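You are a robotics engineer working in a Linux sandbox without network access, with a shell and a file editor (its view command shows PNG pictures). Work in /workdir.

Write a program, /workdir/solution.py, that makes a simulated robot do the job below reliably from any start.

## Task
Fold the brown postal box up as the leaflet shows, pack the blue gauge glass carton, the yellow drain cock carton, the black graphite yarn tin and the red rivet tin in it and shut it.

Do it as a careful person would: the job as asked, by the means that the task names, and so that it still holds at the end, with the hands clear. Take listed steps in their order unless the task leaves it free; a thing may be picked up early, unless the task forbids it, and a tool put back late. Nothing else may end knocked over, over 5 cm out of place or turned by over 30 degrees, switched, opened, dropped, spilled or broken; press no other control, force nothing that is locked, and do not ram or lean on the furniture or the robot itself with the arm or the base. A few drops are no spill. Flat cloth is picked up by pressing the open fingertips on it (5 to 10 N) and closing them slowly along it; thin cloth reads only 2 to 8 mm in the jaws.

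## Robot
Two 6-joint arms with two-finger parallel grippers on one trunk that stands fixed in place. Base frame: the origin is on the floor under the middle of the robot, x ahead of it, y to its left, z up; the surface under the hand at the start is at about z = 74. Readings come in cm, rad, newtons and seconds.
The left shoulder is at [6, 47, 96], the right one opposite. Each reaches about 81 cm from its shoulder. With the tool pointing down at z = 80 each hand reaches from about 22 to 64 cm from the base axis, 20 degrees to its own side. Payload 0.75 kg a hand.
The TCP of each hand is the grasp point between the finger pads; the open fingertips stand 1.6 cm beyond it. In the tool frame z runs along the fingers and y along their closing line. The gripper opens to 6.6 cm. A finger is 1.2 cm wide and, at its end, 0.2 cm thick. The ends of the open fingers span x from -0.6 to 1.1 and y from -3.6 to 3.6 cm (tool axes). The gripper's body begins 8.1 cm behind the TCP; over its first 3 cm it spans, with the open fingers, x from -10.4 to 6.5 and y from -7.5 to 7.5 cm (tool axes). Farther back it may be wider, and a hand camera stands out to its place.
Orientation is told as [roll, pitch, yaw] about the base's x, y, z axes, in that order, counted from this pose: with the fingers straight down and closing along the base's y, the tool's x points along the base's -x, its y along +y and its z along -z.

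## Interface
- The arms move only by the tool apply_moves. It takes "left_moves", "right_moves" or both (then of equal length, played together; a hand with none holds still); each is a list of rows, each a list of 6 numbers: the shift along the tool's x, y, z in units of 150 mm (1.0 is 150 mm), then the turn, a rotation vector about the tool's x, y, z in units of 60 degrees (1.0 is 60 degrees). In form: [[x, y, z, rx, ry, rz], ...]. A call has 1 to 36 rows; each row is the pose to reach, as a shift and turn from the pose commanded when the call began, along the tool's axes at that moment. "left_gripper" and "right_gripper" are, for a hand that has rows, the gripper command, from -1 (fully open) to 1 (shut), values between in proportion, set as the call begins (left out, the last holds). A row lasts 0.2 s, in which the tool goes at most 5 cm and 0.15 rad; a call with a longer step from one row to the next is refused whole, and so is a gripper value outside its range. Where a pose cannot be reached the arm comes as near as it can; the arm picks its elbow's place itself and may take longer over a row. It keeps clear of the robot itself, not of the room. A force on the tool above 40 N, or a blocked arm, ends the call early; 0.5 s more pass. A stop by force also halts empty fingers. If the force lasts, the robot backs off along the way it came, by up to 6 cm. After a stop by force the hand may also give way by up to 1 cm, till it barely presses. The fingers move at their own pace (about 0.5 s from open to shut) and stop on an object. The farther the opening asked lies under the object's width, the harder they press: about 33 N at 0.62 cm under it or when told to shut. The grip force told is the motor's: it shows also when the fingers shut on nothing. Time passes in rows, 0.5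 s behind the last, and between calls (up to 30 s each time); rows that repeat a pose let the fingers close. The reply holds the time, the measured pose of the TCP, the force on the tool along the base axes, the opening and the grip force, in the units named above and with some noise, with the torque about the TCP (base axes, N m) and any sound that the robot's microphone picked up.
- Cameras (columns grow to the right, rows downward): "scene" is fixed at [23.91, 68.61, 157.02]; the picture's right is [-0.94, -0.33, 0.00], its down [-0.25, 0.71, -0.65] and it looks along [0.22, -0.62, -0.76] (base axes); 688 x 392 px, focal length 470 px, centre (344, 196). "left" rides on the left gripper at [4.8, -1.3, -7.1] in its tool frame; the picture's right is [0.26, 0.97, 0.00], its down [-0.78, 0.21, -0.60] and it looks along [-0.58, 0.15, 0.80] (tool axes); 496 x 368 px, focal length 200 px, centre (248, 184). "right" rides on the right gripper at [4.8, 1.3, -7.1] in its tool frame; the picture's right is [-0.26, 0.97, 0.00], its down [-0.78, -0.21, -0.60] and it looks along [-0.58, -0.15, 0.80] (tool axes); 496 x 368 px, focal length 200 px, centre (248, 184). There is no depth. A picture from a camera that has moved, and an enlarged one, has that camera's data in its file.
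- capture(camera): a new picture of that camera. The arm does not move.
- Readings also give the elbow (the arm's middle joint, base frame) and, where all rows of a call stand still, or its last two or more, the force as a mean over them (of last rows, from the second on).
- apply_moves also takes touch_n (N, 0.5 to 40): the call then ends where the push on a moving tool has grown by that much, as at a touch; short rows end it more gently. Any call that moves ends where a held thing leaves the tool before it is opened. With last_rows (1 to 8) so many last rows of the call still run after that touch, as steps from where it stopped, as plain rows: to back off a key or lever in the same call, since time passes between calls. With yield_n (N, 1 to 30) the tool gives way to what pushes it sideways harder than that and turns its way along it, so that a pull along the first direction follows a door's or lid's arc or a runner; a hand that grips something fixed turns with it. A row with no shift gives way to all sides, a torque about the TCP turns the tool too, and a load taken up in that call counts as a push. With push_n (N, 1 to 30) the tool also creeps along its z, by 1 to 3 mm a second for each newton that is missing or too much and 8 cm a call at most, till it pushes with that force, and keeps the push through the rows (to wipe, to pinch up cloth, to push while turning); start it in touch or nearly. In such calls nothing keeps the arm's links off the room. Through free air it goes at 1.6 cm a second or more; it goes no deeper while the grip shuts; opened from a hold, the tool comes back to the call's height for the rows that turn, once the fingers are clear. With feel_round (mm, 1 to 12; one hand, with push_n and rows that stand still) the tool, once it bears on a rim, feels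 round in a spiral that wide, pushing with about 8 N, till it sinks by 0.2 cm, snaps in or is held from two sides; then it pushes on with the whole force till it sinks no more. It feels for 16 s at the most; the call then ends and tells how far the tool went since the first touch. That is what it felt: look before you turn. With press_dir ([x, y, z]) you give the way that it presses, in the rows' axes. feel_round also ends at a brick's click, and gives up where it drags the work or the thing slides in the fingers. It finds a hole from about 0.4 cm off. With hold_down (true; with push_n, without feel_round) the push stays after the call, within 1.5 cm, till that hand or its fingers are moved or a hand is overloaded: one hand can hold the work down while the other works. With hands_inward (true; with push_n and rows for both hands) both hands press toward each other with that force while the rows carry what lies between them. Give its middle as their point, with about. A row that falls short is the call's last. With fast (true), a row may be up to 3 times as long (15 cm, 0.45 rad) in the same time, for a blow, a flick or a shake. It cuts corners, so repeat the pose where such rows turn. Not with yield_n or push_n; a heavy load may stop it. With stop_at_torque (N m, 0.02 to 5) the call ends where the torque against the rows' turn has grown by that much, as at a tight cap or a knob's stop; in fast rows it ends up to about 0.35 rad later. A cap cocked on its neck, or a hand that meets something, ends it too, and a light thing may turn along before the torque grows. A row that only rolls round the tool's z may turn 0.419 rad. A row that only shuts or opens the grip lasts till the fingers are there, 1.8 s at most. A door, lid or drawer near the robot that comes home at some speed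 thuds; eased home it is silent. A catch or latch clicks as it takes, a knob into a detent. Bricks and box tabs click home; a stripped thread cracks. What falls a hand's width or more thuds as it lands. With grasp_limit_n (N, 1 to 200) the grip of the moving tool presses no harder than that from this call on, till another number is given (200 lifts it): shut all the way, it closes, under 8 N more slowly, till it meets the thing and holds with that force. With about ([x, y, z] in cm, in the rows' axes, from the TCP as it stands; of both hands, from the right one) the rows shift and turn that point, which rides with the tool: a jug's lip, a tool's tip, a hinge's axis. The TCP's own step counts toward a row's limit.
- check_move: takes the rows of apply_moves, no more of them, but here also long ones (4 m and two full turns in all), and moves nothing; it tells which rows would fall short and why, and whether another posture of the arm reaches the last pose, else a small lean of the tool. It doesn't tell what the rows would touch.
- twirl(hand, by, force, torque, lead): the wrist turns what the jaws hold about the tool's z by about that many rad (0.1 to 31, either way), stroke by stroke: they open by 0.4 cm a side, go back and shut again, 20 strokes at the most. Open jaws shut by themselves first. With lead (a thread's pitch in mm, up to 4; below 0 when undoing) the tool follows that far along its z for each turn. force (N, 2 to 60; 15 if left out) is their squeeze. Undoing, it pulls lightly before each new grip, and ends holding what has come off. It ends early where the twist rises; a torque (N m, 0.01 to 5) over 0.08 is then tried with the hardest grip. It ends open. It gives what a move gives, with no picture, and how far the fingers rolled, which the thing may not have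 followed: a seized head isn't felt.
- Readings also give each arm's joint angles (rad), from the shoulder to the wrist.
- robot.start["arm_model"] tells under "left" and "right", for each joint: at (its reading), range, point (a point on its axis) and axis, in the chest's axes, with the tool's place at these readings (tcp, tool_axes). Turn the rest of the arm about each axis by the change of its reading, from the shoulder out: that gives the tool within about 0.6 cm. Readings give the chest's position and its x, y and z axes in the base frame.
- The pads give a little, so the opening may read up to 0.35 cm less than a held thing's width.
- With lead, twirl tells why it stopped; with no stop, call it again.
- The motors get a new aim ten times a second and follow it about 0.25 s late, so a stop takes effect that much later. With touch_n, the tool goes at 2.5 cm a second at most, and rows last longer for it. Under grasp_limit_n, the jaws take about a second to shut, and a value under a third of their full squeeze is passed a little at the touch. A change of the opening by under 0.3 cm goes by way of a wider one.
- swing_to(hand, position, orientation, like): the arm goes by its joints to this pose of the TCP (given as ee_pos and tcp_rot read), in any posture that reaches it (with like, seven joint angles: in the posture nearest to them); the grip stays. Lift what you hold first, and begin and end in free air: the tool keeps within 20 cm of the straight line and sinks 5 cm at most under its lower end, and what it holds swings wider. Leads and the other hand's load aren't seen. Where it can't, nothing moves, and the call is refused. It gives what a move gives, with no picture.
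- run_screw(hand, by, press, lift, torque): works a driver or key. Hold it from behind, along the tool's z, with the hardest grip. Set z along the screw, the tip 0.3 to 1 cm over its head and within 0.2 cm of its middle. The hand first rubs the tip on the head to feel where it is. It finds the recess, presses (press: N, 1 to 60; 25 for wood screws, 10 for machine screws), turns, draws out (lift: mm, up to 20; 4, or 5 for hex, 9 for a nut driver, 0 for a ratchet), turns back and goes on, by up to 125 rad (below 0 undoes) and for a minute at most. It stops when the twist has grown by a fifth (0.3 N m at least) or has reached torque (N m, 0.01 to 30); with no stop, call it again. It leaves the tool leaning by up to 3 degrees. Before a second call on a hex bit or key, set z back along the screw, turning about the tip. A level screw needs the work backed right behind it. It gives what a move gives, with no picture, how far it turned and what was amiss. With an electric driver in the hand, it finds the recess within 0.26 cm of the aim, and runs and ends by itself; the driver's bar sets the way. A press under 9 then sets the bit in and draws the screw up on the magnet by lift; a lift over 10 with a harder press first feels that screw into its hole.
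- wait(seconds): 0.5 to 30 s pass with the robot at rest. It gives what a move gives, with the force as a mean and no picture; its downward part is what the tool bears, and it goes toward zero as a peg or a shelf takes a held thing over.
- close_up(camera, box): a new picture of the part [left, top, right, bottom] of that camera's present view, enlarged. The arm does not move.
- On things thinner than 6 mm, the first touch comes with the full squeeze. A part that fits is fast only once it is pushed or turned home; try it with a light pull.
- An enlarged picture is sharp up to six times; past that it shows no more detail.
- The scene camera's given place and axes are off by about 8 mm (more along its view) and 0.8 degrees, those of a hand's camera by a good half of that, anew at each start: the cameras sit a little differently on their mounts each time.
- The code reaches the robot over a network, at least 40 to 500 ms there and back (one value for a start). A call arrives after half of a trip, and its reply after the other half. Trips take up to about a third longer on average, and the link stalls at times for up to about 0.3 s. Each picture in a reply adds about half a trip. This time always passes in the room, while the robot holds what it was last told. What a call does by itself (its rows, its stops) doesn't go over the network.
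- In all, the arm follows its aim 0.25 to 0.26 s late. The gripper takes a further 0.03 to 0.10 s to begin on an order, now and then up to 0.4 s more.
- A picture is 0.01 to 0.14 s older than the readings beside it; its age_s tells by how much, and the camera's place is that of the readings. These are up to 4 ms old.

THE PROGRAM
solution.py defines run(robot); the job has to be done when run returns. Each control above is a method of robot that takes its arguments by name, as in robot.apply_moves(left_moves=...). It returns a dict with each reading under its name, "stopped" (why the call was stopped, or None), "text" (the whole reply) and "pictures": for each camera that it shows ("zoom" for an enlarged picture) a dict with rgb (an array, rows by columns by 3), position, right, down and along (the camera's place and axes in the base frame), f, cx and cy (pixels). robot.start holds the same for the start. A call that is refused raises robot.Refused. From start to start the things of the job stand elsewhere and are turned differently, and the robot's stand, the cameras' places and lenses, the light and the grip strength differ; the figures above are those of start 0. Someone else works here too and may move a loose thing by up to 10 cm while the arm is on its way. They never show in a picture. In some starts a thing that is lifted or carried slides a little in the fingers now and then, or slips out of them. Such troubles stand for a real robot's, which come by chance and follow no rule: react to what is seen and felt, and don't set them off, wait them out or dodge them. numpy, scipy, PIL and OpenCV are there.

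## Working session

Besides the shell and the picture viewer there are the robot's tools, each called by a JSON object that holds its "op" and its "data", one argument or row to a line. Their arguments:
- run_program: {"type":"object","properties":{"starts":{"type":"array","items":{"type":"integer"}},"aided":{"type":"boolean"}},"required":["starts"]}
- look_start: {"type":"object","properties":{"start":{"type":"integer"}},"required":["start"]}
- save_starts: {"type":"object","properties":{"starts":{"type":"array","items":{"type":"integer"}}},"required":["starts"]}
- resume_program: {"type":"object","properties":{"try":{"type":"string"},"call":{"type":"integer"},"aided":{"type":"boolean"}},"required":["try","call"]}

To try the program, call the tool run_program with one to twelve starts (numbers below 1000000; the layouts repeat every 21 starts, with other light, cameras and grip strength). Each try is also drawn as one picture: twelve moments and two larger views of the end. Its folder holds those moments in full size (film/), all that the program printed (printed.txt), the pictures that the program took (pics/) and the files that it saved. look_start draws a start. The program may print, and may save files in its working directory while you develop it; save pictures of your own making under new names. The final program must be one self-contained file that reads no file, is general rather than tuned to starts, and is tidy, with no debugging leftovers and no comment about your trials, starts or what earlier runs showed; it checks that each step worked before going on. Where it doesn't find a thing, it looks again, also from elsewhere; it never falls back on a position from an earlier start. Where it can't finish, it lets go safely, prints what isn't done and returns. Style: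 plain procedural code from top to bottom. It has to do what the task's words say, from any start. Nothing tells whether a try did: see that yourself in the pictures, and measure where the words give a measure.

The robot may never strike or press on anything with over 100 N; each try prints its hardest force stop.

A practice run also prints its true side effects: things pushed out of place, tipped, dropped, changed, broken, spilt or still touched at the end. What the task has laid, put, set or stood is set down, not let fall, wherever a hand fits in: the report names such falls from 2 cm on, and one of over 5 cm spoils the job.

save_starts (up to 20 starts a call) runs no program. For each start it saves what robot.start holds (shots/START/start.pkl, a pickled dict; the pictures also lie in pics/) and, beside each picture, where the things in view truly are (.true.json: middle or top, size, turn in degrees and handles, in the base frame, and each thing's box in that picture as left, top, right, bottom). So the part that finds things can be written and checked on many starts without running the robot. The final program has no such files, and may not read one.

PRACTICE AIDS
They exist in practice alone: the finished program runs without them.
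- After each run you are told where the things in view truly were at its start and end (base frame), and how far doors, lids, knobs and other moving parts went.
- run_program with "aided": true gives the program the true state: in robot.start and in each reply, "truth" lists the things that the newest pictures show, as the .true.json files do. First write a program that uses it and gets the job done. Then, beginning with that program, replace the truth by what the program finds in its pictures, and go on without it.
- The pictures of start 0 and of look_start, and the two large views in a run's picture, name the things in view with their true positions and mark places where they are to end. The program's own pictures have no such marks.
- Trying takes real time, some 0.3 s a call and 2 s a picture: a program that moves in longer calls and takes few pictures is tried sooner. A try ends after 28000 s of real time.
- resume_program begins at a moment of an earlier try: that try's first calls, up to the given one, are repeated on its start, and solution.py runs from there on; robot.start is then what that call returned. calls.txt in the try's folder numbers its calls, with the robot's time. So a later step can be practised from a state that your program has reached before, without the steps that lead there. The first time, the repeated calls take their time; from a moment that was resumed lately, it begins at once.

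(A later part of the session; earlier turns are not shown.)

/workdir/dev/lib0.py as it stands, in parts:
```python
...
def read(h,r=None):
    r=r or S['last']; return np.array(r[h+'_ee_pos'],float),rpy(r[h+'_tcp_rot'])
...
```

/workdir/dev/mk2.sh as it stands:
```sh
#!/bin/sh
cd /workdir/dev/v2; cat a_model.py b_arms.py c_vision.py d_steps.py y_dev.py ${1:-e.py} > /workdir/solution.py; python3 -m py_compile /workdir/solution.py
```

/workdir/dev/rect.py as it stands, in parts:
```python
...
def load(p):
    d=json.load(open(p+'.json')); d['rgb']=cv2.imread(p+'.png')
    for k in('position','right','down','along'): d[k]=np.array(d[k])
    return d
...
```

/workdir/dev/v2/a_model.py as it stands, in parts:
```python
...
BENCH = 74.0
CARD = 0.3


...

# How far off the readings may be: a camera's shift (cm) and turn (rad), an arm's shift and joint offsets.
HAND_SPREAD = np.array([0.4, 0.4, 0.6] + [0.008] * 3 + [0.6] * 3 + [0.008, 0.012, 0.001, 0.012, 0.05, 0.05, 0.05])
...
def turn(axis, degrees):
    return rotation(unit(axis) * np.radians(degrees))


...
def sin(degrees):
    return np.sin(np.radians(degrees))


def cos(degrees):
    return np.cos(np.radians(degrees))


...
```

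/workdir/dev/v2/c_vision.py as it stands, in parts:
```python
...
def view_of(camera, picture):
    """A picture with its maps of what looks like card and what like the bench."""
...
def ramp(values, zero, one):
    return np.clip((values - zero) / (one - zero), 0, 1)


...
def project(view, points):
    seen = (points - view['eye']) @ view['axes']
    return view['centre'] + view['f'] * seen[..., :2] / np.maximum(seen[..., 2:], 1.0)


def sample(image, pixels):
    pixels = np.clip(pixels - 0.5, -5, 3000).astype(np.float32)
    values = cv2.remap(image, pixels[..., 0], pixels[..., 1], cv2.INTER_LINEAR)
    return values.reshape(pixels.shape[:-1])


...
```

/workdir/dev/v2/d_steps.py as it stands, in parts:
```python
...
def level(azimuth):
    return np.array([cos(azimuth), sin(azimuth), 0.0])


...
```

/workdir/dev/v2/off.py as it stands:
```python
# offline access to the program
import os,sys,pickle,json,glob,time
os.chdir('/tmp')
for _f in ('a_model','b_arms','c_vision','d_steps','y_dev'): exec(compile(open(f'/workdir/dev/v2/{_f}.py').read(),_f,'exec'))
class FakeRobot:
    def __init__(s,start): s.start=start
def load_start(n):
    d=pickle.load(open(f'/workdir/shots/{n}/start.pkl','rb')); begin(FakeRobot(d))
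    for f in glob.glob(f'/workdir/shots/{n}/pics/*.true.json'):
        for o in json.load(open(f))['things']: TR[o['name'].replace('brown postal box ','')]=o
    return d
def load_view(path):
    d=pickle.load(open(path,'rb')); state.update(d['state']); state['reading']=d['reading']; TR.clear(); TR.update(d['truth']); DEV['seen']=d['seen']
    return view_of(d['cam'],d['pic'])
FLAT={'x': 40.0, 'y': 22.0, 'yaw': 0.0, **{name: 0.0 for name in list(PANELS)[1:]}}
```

View /tmp/m.png

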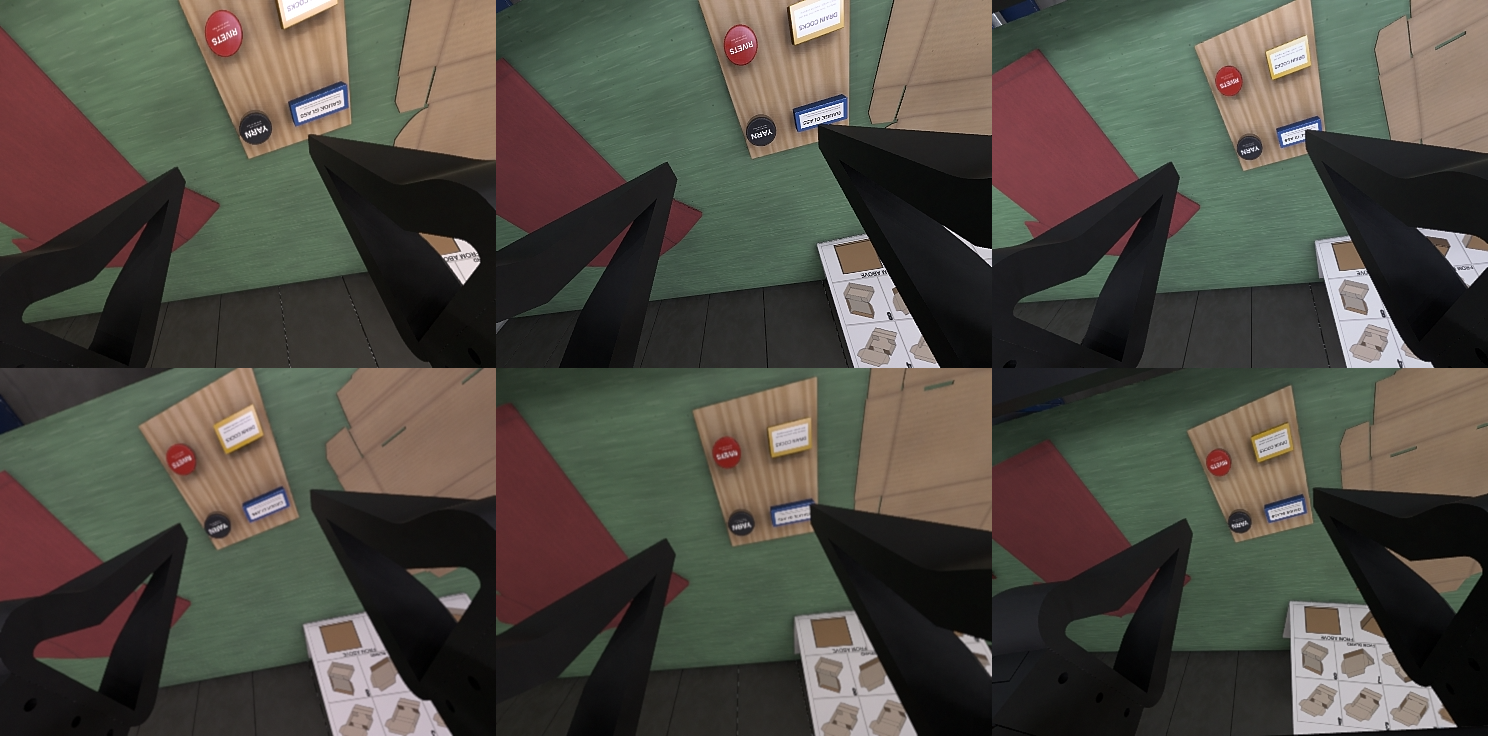

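{"op": "save_starts", "data": {
  "starts": [21,22,23,24,25,26,27,28,29,30,31,32,33,34,35,36,37,38,39,40]
}}

```text
shots/21: start.pkl, pics/000_scene.true.json, pics/000_right.true.json, pics/000_left.true.json
shots/22: start.pkl, pics/000_scene.true.json, pics/000_right.true.json, pics/000_left.true.json
shots/23: start.pkl, pics/000_scene.true.json, pics/000_right.true.json, pics/000_left.true.json
shots/24: start.pkl, pics/000_scene.true.json, pics/000_right.true.json, pics/000_left.true.json
shots/25: start.pkl, pics/000_scene.true.json, pics/000_right.true.json, pics/000_left.true.json
shots/26: start.pkl, pics/000_scene.true.json, pics/000_right.true.json, pics/000_left.true.json
shots/27: start.pkl, pics/000_scene.true.json, pics/000_right.true.json, pics/000_left.true.json
shots/28: start.pkl, pics/000_scene.true.json, pics/000_right.true.json, pics/000_left.true.json
shots/29: start.pkl, pics/000_scene.true.json, pics/000_right.true.json, pics/000_left.true.json
shots/30: start.pkl, pics/000_scene.true.json, pics/000_right.true.json, pics/000_left.true.json
shots/31: start.pkl, pics/000_scene.true.json, pics/000_right.true.json, pics/000_left.true.json
shots/32: start.pkl, pics/000_scene.true.json, pics/000_right.true.json, pics/000_left.true.json
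shots/33: start.pkl, pics/000_scene.true.json, pics/000_right.true.json, pics/000_left.true.json
shots/34: start.pkl, pics/000_scene.true.json, pics/000_right.true.json, pics/000_left.true.json
shots/35: start.pkl, pics/000_scene.true.json, pics/000_right.true.json, pics/000_left.true.json
shots/36: start.pkl, pics/000_scene.true.json, pics/000_right.true.json, pics/000_left.true.json
shots/37: start.pkl, pics/000_scene.true.json, pics/000_right.true.json, pics/000_left.true.json
shots/38: start.pkl, pics/000_scene.true.json, pics/000_right.true.json, pics/000_left.true.json
shots/39: start.pkl, pics/000_scene.true.json, pics/000_right.true.json, pics/000_left.true.json
shots/40: start.pkl, pics/000_scene.true.json, pics/000_right.true.json, pics/000_left.true.json
```

```bash
cd /workdir; cat > /tmp/t.py <<'E'
exec(open('/workdir/dev/v2/off.py').read())
rows=[]
for n in range(40):
    try: d=load_start(n)
    except Exception as e: continue
    for cam in ('scene','right','left'):
        rgb=np.asarray(d['pictures'][cam]['rgb'],float); v=view_of(cam,d['pictures'][cam])
        b=np.median(rgb[v['bench']>0.9],axis=0); c=np.median(rgb[v['card']>0.9],axis=0)
        rows.append([*b,*c,(b[0]-b[1])/(b[0]+b[1]+30),(c[0]-c[1])/(c[0]+c[1]+30),(c[1]-c[2])/(c[2]+c[1]+30),d['pictures'][cam]['f']])
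rows=np.array(rows).reshape(-1,3,10); np.set_printoptions(precision=3)
for k in range(3): print(rows[:,k].min(0),'\n',np.median(rows[:,k],0),'\n',rows[:,k].max(0))
print(len(rows))
for n in (0,21,5,26):
    load_start(n); print(n,[(k[:6],TR[k]['centre'],TR[k]['yaw'],TR[k]['size']) for k in TR if k.split()[0] in('blue','yellow','red','black','order','brown')])
E
python3 /tmp/t.py
```

```text
[ 75.     88.     70.    128.    103.     84.     -0.116   0.069   0.048 389.3  ] 
 [ 86.    107.     89.    149.    121.    103.     -0.093   0.087   0.082 525.5  ] 
 [113.    136.    111.    186.    153.    125.     -0.066   0.118   0.109 538.5  ]
[ 60.     77.     62.    114.     95.     78.     -0.122   0.067   0.053 199.6  ] 
 [ 87.    105.     86.    152.    124.    104.     -0.089   0.087   0.084 199.6  ] 
 [120.    140.    114.    195.    162.    136.     -0.069   0.106   0.103 199.6  ]
[ 76.     91.     70.    128.    105.     81.     -0.13    0.068   0.046 199.6  ] 
 [ 94.    115.     96.    153.    126.    104.     -0.088   0.087   0.079 199.6  ] 
 [128.    150.    125.    200.    161.    138.     -0.071   0.107   0.111 199.6  ]
39
0 [('brown ', [35.5, 17.5, 74.1], -90.0, [20.3, 15.3, 0.3]), ('blue g', [42.8, -9.0, 76.0], -85.0, [7.4, 3.2, 2.0]), ('yellow', [31.1, -9.5, 76.0], -85.0, [5.8, 3.8, 2.0]), ('black ', [43.6, -18.1, 75.9], -85.0, [4.8, 4.8, 1.9]), ('red ri', [31.9, -18.7, 75.9], -85.0, [4.2, 4.2, 1.9]), ('order ', [36.9, -13.3, 74.5], -85.0, [17.0, 23.0, 1.0])]
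21 [('brown ', [35.6, 17.4, 74.1], -91.0, [20.3, 15.3, 0.3]), ('blue g', [42.8, -9.0, 76.0], -85.0, [7.4, 3.2, 2.0]), ('yellow', [31.1, -9.6, 76.0], -85.0, [5.8, 3.8, 2.0]), ('black ', [43.6, -18.1, 75.9], -85.0, [4.8, 4.8, 1.9]), ('red ri', [31.9, -18.7, 75.9], -85.0, [4.2, 4.2, 1.9]), ('order ', [36.9, -13.3, 74.5], -85.0, [17.0, 23.0, 1.0])]
5 [('brown ', [37.1, 19.1, 74.1], -81.0, [20.3, 15.3, 0.3]), ('blue g', [42.9, -5.6, 76.0], -94.0, [7.4, 3.2, 2.0]), ('yellow', [31.2, -4.4, 76.0], -94.0, [5.8, 3.8, 2.0]), ('black ', [42.2, -14.8, 75.9], -94.0, [4.8, 4.8, 1.9]), ('red ri', [30.6, -13.5, 75.9], -94.0, [4.2, 4.2, 1.9]), ('order ', [36.4, -9.0, 74.5], -94.0, [17.0, 23.0, 1.0])]
26 [('brown ', [37.1, 19.1, 74.1], -81.0, [20.3, 15.3, 0.3]), ('blue g', [42.9, -5.6, 76.0], -94.0, [7.4, 3.2, 2.0]), ('yellow', [31.2, -4.4, 76.0], -94.0, [5.8, 3.8, 2.0]), ('black ', [42.2, -14.8, 75.9], -94.0, [4.8, 4.8, 1.9]), ('red ri', [30.6, -13.5, 75.9], -94.0, [4.2, 4.2, 1.9]), ('order ', [36.4, -9.0, 74.5], -94.0, [17.0, 23.0, 1.0])]
```

```bash
cd /workdir; cat >> dev/v2/c_vision.py <<'E'


def from_above(view, image, middle, half, yaw=0.0):
    """The square of the level plane about middle, as this picture shows it, at ten pixels to the cm."""
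    ticks = np.arange(-half * 10, half * 10 + 1) / 10
    return sample(image, project(view, middle + ticks[None, :, None] * level(yaw) + ticks[:, None, None] * level(yaw + 90)))
E
cat > /tmp/t.py <<'E'
exec(open('/workdir/dev/v2/off.py').read())
def above(v,m,h,yaw=0): return np.dstack([from_above(v,np.float32(v['rgb'][...,c]),m,h,yaw) for c in range(3)])
ims=[]
for n in (3,7,10,24,30,35):
    d=load_start(n); row=[]
    for cam in ('right','scene'):
        v=view_of(cam,d['pictures'][cam])
        row.append(above(v,np.array([*TR['order board']['centre'][:2],77]),13,TR['order board']['yaw']+90))
    ims.append(np.vstack(row))
cv2.imwrite('/tmp/m.png',np.hstack(ims)[...,::-1])
E
python3 /tmp/t.py
```

```text
[ WARN:0@0.302] global loadsave.cpp:1063 imwrite_ Unsupported depth image for selected encoder is fallbacked to CV_8U.
```

View /tmp/m.png

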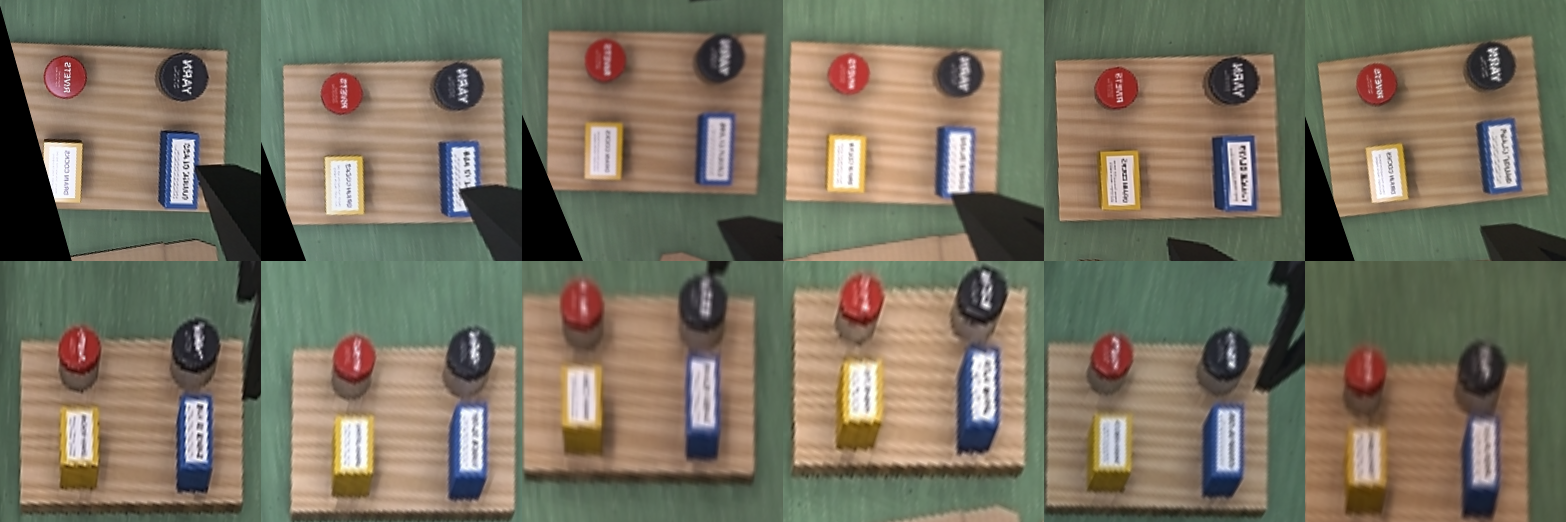

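```bash
cd /workdir; grep -h "seen" runs/0[3-7]*/log.txt | cut -c1-200 | tail -32; echo; for r in 071 072; do cat runs/${r}_start10/log.txt | grep -v around | cut -d'|' -f1 | cut -c1-150; done
```

```text
   seen 35.6 33.0 -0.8 ls=70 rs=32 78 | true 35.9 33.0 -0.8 ls=72 rs=20
   seen 36.6 26.1 -0.9 ls=70 rs=70 78 | true 36.5 26.1 -0.8 ls=72 rs=72
   seen 35.3 25.3 -9.6 ls=65 rs=73 lfe=80 rfe=77 lbe=75 rbe=48 74 | true 35.1 25.3 -9.1 ls=65 rs=73 lfe=80 rfe=77 lbe=75 rbe=48
   seen 37.6 21.7 -2.0 ls=65 rs=76 lfe=80 rfe=77 lbe=75 rbe=82 59 | true 37.5 21.6 -1.9 ls=65 rs=73 lfe=80 rfe=77 lbe=75 rbe=77
   seen 37.4 28.7 -0.0 ls=89 rs=11 68 | true 37.6 28.6 0.0 ls=61 rs=10
   seen 38.1 30.5 -1.6 ls=68 rs=74 lfe=79 rfe=78 lbe=79 rbe=77 77 | true 38.1 30.5 -1.1 ls=68 rs=74 lfe=79 rfe=78 lbe=79 rbe=77
   seen 45.0 21.5 -15.8 ls=68 rs=73 lfe=78 rfe=77 lbe=79 rbe=77 86 | true 44.9 21.5 -15.4 ls=68 rs=73 lfe=78 rfe=77 lbe=79 rbe=77
   seen 46.0 22.2 -16.3 ls=68 rs=66 lfe=78 rfe=77 lbe=79 rbe=77 73 | true 45.8 22.1 -16.1 ls=68 rs=66 lfe=78 rfe=77 lbe=79 rbe=77
   seen 38.3 19.5 -6.6 ls=68 rs=73 lfe=79 rfe=78 lbe=73 rbe=76 76 | true 38.2 19.5 -6.2 ls=68 rs=73 lfe=79 rfe=78 lbe=73 rbe=76
   seen 41.7 19.6 0.6 ls=68 rs=70 lfe=79 rfe=78 lbe=73 rbe=76 75 | true 41.7 19.5 0.8 ls=68 rs=70 lfe=79 rfe=78 lbe=73 rbe=76
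   seen 42.3 19.4 -0.0 ls=68 rs=70 lfe=79 rfe=78 lbe=73 rbe=76 75 | true 42.2 19.3 0.0 ls=68 rs=70 lfe=79 rfe=78 lbe=73 rbe=76
   seen 42.3 23.0 7.5 ls=67 rs=73 lfe=78 rfe=78 lbe=79 rbe=76 fw=16 56 | true 42.2 22.9 7.7 ls=67 rs=73 lfe=78 rfe=78 lbe=79 rbe=76 fw=16
   seen 40.6 18.9 -1.2 ls=68 rs=74 lfe=78 rfe=78 lbe=79 rbe=77 fw=18 77 | true 40.5 18.9 -0.8 ls=68 rs=74 lfe=78 rfe=78 lbe=79 rbe=77 fw=18
   seen 45.5 18.1 -4.8 ls=68 rs=69 lfe=85 rfe=90 lbe=79 rbe=76 fw=82 wt=2 iw=2 50 | true 45.4 17.8 -4.0 ls=68 rs=69 lfe=85 rfe=90 lbe=79 rbe=76 fw=60
   seen 40.6 18.9 -1.3 ls=68 rs=74 lfe=78 rfe=78 lbe=79 rbe=77 fw=18 74 | true 40.5 18.9 -0.8 ls=68 rs=74 lfe=78 rfe=78 lbe=79 rbe=77 fw=18
   seen 43.6 19.1 -0.9 ls=70 rs=70 lfe=87 rfe=88 lbe=79 rbe=76 fw=59 wt=30 iw=2 73 | true 43.7 18.9 -0.8 ls=70 rs=70 lfe=87 rfe=88 lbe=79 rbe=76 fw=59 wt=30 iw=2

resumed 133.2 133.2
[left side 147] #82 t=138.6 box=[36.8, 30.2, 74.9] -1 tilt=3 ls=139 rs=26 lfe=-9 lbe=-9 fw=2 bw=-2 
[released] #85 t=145.6 box=[37.1, 30.8, 74.2] 0 ls=75 rs=26 
[pinched] #88 t=153.0 box=[37.2, 31.0, 74.1] 0 ls=75 rs=37 
[right side 147] #89 t=160.8 box=[37.6, 31.0, 74.1] -1 ls=75 rs=141 rbe=-9 
[released] #92 t=167.7 box=[37.3, 30.9, 74.1] 0 ls=75 rs=76 
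[left front ear 160] #97 t=185.9 box=[37.6, 31.5, 74.2] 2 ls=73 rs=76 lfe=156 
[released] #100 t=191.6 box=[37.7, 31.4, 74.2] 3 ls=75 rs=76 lfe=84 
[right front ear 160] #105 t=209.6 box=[38.2, 30.9, 74.1] -1 ls=75 rs=72 lfe=84 
[released] #108 t=215.6 box=[38.1, 30.9, 74.2] 0 ls=75 rs=76 lfe=84 
[left back ear 160] #113 t=236.4 box=[37.6, 31.2, 74.2] -1 ls=72 rs=76 lfe=84 lbe=156 
[released] #116 t=242.1 box=[37.6, 31.0, 74.2] -2 ls=74 rs=76 lfe=84 lbe=85 
[right back ear 160] #121 t=262.2 box=[36.3, 30.3, 74.3] 3 tilt=1 ls=74 rs=72 lfe=84 lbe=84 rbe=151 bw=-2 
[released] #124 t=267.8 box=[36.3, 30.6, 74.2] 3 ls=74 rs=76 lfe=84 lbe=84 rbe=83 
resumed 267.8 267.8
[left back ear 160] #129 t=284.7 box=[35.9, 30.9, 74.2] 2 ls=72 rs=76 lfe=84 lbe=156 rbe=82 
[released] #132 t=291.2 box=[35.9, 31.0, 74.2] 2 ls=75 rs=76 lfe=84 lbe=92 rbe=82 
[right back ear 160] #138 t=311.6 box=[35.4, 30.6, 74.2] 4 ls=75 rs=72 lfe=84 lbe=91 rbe=156 
[released] #141 t=317.4 box=[35.5, 30.6, 74.1] 4 ls=75 rs=76 lfe=84 lbe=91 rbe=92 
[placed] #145 t=325.8 box=[42.2, 28.7, 74.4] 14 tilt=1 ls=75 rs=87 lfe=84 lbe=91 rbe=92 
[half] #146 t=327.9 box=[41.6, 28.4, 77.0] 13 tilt=20 ls=75 rs=92 lfe=84 lbe=91 rbe=92 fw=16 wt=3 
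[tipped] #147 t=330.1 box=[40.0, 28.0, 79.4] 13 tilt=43 ls=75 rs=92 lfe=83 lbe=91 rbe=92 fw=43 
[released] #151 t=337.0 box=[42.3, 29.0, 74.2] 13 ls=75 rs=76 lfe=83 rfe=84 lbe=91 rbe=92 fw=19 
[turned] #155 t=349.8 box=[41.0, 24.5, 74.1] 91 ls=78 lfe=83 lbe=91 rbe=92 fw=19 
[first] #158 t=355.9 box=[41.0, 24.5, 74.1] 91 ls=78 lfe=83 rfe=84 lbe=91 fw=18 
[up] #159 t=358.7 box=[41.2, 24.7, 74.1] 92 ls=78 lfe=83 rfe=84 lbe=91 fw=39 wt=5 iw=4 
[open] #160 t=360.3 box=[41.2, 24.8, 74.1] 92 ls=78 lfe=83 rfe=84 lbe=91 fw=44 wt=7 iw=6 
  !! short right [ 1.43 -0.59  0.84] 2deg goal [36.04  3.1  82.54] #161
[dragged] #161 t=363.5 box=[42.2, 17.0, 74.1] 93 ls=76 lfe=83 rfe=84 lbe=91 rbe=92 fw=66 wt=10 iw=9 
[held] #163 t=367.4 box=[38.5, 16.1, 74.1] 93 ls=91 lfe=89 rfe=86 lbe=91 fw=78 wt=8 iw=7 
[bent] #165 t=370.7 box=[38.5, 16.0, 74.1] 93 ls=91 lfe=109 rfe=100 lbe=91 fw=91 wt=37 iw=12 
[over] #167 t=373.3 box=[38.5, 16.0, 74.1] 93 ls=91 lfe=108 rfe=108 lbe=91 fw=91 wt=72 iw=12 
[down 4.0] #169 t=375.0 box=[38.5, 16.0, 74.1] 93 ls=91 lfe=90 rfe=102 lbe=91 fw=91 wt=91 iw=12 
[down 3.3] #170 t=376.2 box=[38.5, 16.0, 74.1] 93 ls=91 lfe=90 rfe=101 lbe=91 fw=90 wt=90 iw=17 
[down 2.4] #171 t=378.1 box=[38.5, 16.0, 74.1] 93 ls=91 lfe=90 rfe=90 lbe=91 fw=89 wt=97 iw=30 
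[down 1.2] #172 t=380.0 box=[38.5, 16.0, 74.1] 93 ls=91 lfe=90 rfe=90 lbe=91 fw=89 wt=98 iw=41 
[astride -4.7 11] #173 t=382.2 box=[38.0, 15.5, 75.1] 92 tilt=5 ls=90 lfe=90 rfe=90 lbe=91 fw=90 wt=97 iw=44 
[astride -4.7 22] #174 t=384.8 box=[38.2, 14.8, 76.2] 93 tilt=11 ls=87 lfe=88 rfe=90 lbe=91 fw=80 wt=54 iw=21 bw=-2 
[astride -5.7 22] #175 t=386.6 box=[38.5, 15.2, 76.2] 94 tilt=11 ls=86 lfe=89 rfe=89 lbe=91 fw=83 wt=42 iw=16 bw=-2 
[astride -7.2 22] #176 t=388.2 box=[38.9, 15.9, 76.5] 94 tilt=17 ls=88 lfe=90 rfe=93 lbe=91 fw=90 wt=17 iw=12 bw=-2 
[astride -7.2 10] #177 t=390.4 box=[38.8, 15.9, 75.5] 93 tilt=10 ls=88 lfe=90 rfe=90 lbe=91 fw=90 wt=6 iw=12 bw=-2 
[astride -7.2 0] #178 t=392.4 box=[38.8, 16.0, 74.3] 93 tilt=1 ls=87 lfe=90 rfe=90 lbe=91 fw=90 wt=-9 iw=12 
[seated] #180 t=396.3 box=[38.9, 16.2, 74.1] 93 ls=88 lfe=89 rfe=88 lbe=91 fw=84 wt=-2 iw=14 
[released] #185 t=404.2 box=[38.8, 16.3, 74.1] 93 ls=75 lfe=84 rfe=84 lbe=91 fw=59 wt=22 iw=22 
[pressed] #190 t=414.6 box=[40.4, 19.2, 74.2] 99 tilt=1 ls=75 rs=76 lfe=84 rfe=84 lbe=91 wt=19 iw=20 
  !! short right [-0.09 -0.12 -5.68] 1deg goal [38.2   8.53 89.83] #191
  !! no posture right [35.97  8.31 86.  ]
  !! IK right [37.53 10.41 77.39] [ 1.08  1.22  0.    0.5  -0.09  1.17  0.94]
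  !! IK right [37.53 10.41 77.39] [ 1.08  1.23  0.    0.48 -0.09  1.18  0.94]
[held] #195 t=424.1 box=[38.5, 20.1, 75.2] 110 tilt=8 ls=73 rs=76 lfe=77 rfe=83 lbe=91 fw=17 wt=19 iw=20 bw=-2 
[tilted] #196 t=425.4 box=[38.4, 19.7, 76.3] 110 tilt=17 ls=79 rs=76 lfe=74 rfe=83 lbe=91 fw=17 wt=19 iw=20 bw=-2 
[under] #198 t=429.3 box=[38.8, 18.7, 76.5] 109 tilt=18 ls=80 lfe=85 rfe=83 fw=18 wt=19 iw=20 
  !! IK left [37.53 10.41 77.39] [-0.05  0.11  0.    2.42  1.34  1.06 -0.91]
[rising] #201 t=433.6 box=[40.7, 17.1, 77.7] 97 tilt=16 ls=89 lfe=97 rfe=83 fw=20 wt=19 iw=20 bw=40 lid=11 
[upright] #202 t=436.6 box=[42.4, 14.8, 76.5] 86 tilt=16 ls=85 lfe=113 rfe=83 lbe=91 fw=30 wt=19 iw=20 bw=57 lid=3 
[back] #204 t=440.1 box=[42.0, 15.8, 76.0] 87 tilt=13 ls=83 rs=76 lfe=104 lbe=91 fw=27 wt=19 iw=20 bw=20 
[look] #206 t=442.0 box=[42.0, 15.8, 75.9] 87 tilt=13 ls=83 rs=76 lfe=104 lbe=91 rbe=92 fw=27 wt=19 iw=20 bw=20
```

```bash
cd /workdir; cat > /tmp/t.py <<'E'
exec(open('/workdir/dev/v2/off.py').read())
fs=sorted(glob.glob('/workdir/runs/0[3-7]*/v*.pkl')); out=[]
for f in fs:
    d=pickle.load(open(f,'rb'))
    if d['cam']=='left' and 'errors' in d['state']:
        out.append((f,d['pic']['rgb']))
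print(len(out),[o[0][14:] for o in out][-12:])
ims=[out[i][1] for i in (-1,-3,-6,-12,-15,-16)]
cv2.imwrite('/tmp/m.png',np.vstack([np.hstack(ims[:3]),np.hstack(ims[3:])])[...,::-1])
E
python3 /tmp/t.py
```

```text
16 ['042_start10/v20.pkl', '042_start10/v24.pkl', '043_start10/v27.pkl', '043_start10/v31.pkl', '044_start10/v26.pkl', '046_start10/v32.pkl', '047_start10/v32.pkl', '048_start10/v27.pkl', '049_start10/v27.pkl', '049_start10/v32.pkl', '051_start10/v27.pkl', '051_start10/v32.pkl']
```

View /tmp/m.png

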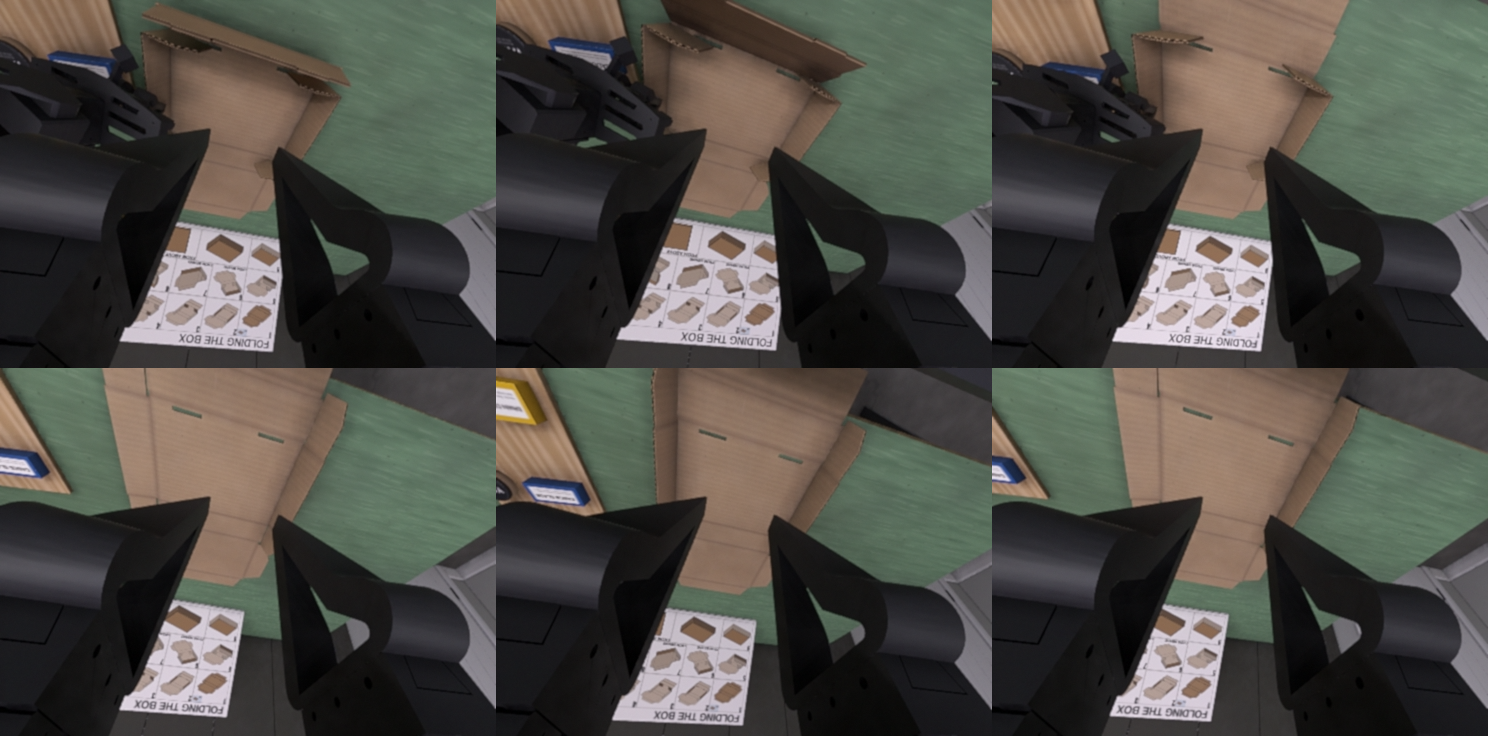

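```bash
cd /workdir; cat > /tmp/t.py <<'E'
exec(open('/workdir/dev/v2/off.py').read())
def above(v,m,h,yaw=0): return np.dstack([from_above(v,np.float32(v['rgb'][...,c]),m,h,yaw) for c in range(3)])
ims=[]
for n in (0,3,7,10,14,17,5,12):
    d=load_start(n); v=view_of('left',d['pictures']['left'])
    im=above(v,np.array([50,45,74]),40); im=cv2.resize(np.uint8(im),None,fx=.45,fy=.45,interpolation=cv2.INTER_AREA)
    for y in (50,60,70): cv2.line(im,(0,int((y-5)*4.5)),(360,int((y-5)*4.5)),(255,255,0),1)
    for x in (30,50,70): cv2.line(im,(int((x-10)*4.5),0),(int((x-10)*4.5),360),(255,255,0),1)
    ims.append(im)
cv2.imwrite('/tmp/m.png',np.vstack([np.hstack(ims[:4]),np.hstack(ims[4:])])[...,::-1])
E
python3 /tmp/t.py
```

```text
(no output)
```

View /tmp/m.png

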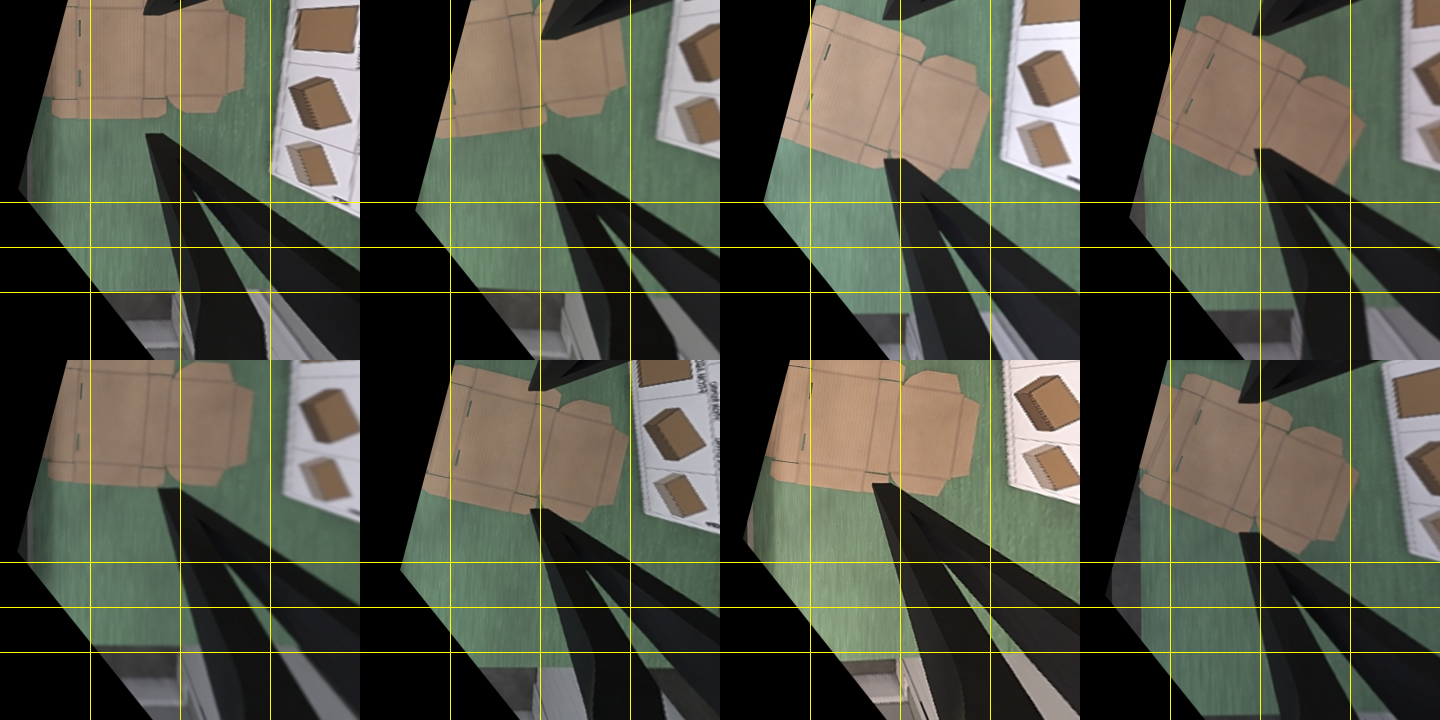

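```bash
mkdir -p /workdir/dev/v3; cd /workdir/dev/v3; cp ../v2/{a_model,b_arms,c_vision,d_steps,y_dev,off}.py .; sed -i 's#dev/v2#dev/v3#' off.py; sed 's#dev/v2#dev/v3#' ../mk2.sh > ../mk3.sh
python3 - <<'E'
s=open('a_model.py').read()
s=s.replace("CARD = 0.3\n","BOARD = 75.0\nCARD = 0.3\n")
s=s.replace("# How far off the readings may be","""# name: (length, width, and the place u, v in the box). All are 2 cm tall; the tins are round.
ITEMS = {
    'yellow drain cock carton': (5.8, 3.8, 0.2, 5.9),
    'blue gauge glass carton': (7.4, 3.2, 0.2, -6.0),
    'red rivet tin': (4.2, 4.2, 3.2, -0.2),
    'black graphite yarn tin': (4.8, 4.8, -2.5, -0.2),
}

# How far off the readings may be""")
open('a_model.py','w').write(s)
E
cat >> c_vision.py <<'E'


def item_maps(view, name):
    """Maps of what has the item's colour, and of what is white like a label."""
    red, green, blue = cv2.split(cv2.GaussianBlur(np.asarray(view['rgb'], np.float32), (0, 0), 0.7))
    warm, yellow = (red - green) / (red + green + 30), (green - blue) / (green + blue + 30)
    light = green / np.average(green, weights=view['bench'] + 1e-4)
    grey = ramp(warm, 0.06, 0.03) * ramp(warm, -0.08, -0.05) * ramp(yellow, 0.07, 0.04)
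    colours = {'blue': ramp(yellow, -0.07, -0.14) * ramp(warm, -0.04, -0.1),
               'yellow': ramp(yellow, 0.17, 0.26) * ramp(warm, -0.03, 0) * ramp(warm, 0.22, 0.16),
               'red': ramp(warm, 0.18, 0.3),
               'black': ramp(light, 0.95, 0.75) * ramp(warm, 0.06, 0.03) * ramp(yellow, 0.04, 0.01) * ramp(yellow, -0.17, -0.12)}
    return colours[name.split()[0]], grey * ramp(light, 0.8, 1.05) * ramp(yellow, -0.12, -0.08)


def item_bands(name, yaw):
    """Masks for the item's top at ten pixels to the cm: its inside, its rim, and a band round it."""
    length, width = ITEMS[name][:2]
    y, x = np.mgrid[-48:49, -48:49] / 10
    u, v = x * cos(yaw) + y * sin(yaw), y * cos(yaw) - x * sin(yaw)
    beyond = np.hypot(u, v) - width / 2 if length == width else np.maximum(abs(u) - length / 2, abs(v) - width / 2)
    bands = beyond < -0.45, (beyond >= -0.45) & (beyond < 0), (beyond >= 0) & (beyond < 0.7)
    return [np.float32(band / band.sum()) for band in bands]


def match_item(name, view, near, distance):
    """Search about near, a point on the surface that the item stands on: how well the best place fits
    (up to 1), that place, and the item's turn."""
    colour, white = (from_above(view, image, near + 1.8 * Z, distance + 5) for image in item_maps(view, name))
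    whole = cv2.morphologyEx(np.maximum(colour, white), cv2.MORPH_CLOSE, np.ones((4, 4), np.uint8))
    best = (0, near, 90.0)
    for yaw in range(0, 180, 5) if 'carton' in name else [90]:
        inside, rim, outside = item_bands(name, yaw)
        score = (cv2.filter2D(whole, -1, (inside + rim) / 2 - outside) - 0.5 * (1 - cv2.filter2D(colour, -1, rim)))[50:-50, 50:-50]
        _, top, _, (column, row) = cv2.minMaxLoc(score)
        if top > best[0]:
            best = top, near + (column / 10 - distance, row / 10 - distance, 0), float(yaw)
    return best
E
cat > /tmp/t.py <<'E'
exec(open('/workdir/dev/v3/off.py').read())
res={}
for n in range(41):
    try: d=load_start(n)
    except Exception: continue
    for cam in ('right','scene'):
        v=view_of(cam,d['pictures'][cam])
        for name in ITEMS:
            if name not in TR: continue
            s,p,yaw=match_item(name,v,np.array([37.,-10,75]),18)
            res.setdefault((cam,name),[]).append((n,s,np.linalg.norm((p-TR[name]['centre'])[:2]),(yaw-TR[name]['yaw']+90)%180-90))
for k,r in res.items():
    r=np.array(r); ok=r[:,2]<4
    print(k,len(r),'ok',np.percentile(r[ok,1],[0,10,50,100]),'yaw',np.abs(r[ok,3]).max(),'bad',[(int(a[0]),round(a[1],2)) for a in r[~ok]])
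E
time python3 /tmp/t.py
```

```text
('right', 'yellow drain cock carton') 40 ok [0.03 0.14 0.42 0.72] yaw 11.0 bad [(0, np.float64(0.03)), (8, np.float64(0.04)), (26, np.float64(0.02)), (27, np.float64(0.0)), (40, np.float64(0.0))]
('right', 'blue gauge glass carton') 40 ok [0.2  0.28 0.4  0.77] yaw 5.0 bad [(16, np.float64(0.0))]
('right', 'red rivet tin') 40 ok [0.26 0.63 0.76 0.83] yaw 20.0 bad [(17, np.float64(0.67)), (26, np.float64(0.0)), (27, np.float64(0.0)), (40, np.float64(0.0))]
('right', 'black graphite yarn tin') 40 ok [0.06 0.24 0.46 0.74] yaw 20.0 bad [(6, np.float64(0.21)), (13, np.float64(0.18)), (23, np.float64(0.31)), (25, np.float64(0.19)), (30, np.float64(0.3)), (33, np.float64(0.33)), (38, np.float64(0.37))]
('scene', 'yellow drain cock carton') 40 ok [0.07 0.28 0.36 0.52] yaw 10.0 bad [(4, np.float64(0.33)), (6, np.float64(0.21)), (11, np.float64(0.19)), (15, np.float64(0.22)), (28, np.float64(0.0)), (35, np.float64(0.2)), (40, np.float64(0.47))]
('scene', 'blue gauge glass carton') 40 ok [0.04 0.12 0.33 0.6 ] yaw 5.0 bad [(6, np.float64(0.13)), (11, np.float64(0.09)), (15, np.float64(0.43)), (22, np.float64(0.05)), (28, np.float64(0.0)), (31, np.float64(0.34)), (35, np.float64(0.0)), (36, np.float64(0.31))]
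('scene', 'red rivet tin') 40 ok [0.03 0.22 0.65 0.79] yaw 20.0 bad [(6, np.float64(0.61)), (10, np.float64(0.63)), (11, np.float64(0.61)), (15, np.float64(0.66)), (24, np.float64(0.63)), (37, np.float64(0.66))]
('scene', 'black graphite yarn tin') 40 ok [0.2  0.26 0.4  0.74] yaw 20.0 bad [(6, np.float64(0.16)), (10, np.float64(0.46)), (11, np.float64(0.2)), (15, np.float64(0.3)), (23, np.float64(0.0)), (24, np.float64(0.46)), (34, np.float64(0.29)), (35, np.float64(0.0)), (37, np.float64(0.41)), (38, np.float64(0.28))]
real	2m54.401s
user	2m48.471s
sys	0m2.872s
```

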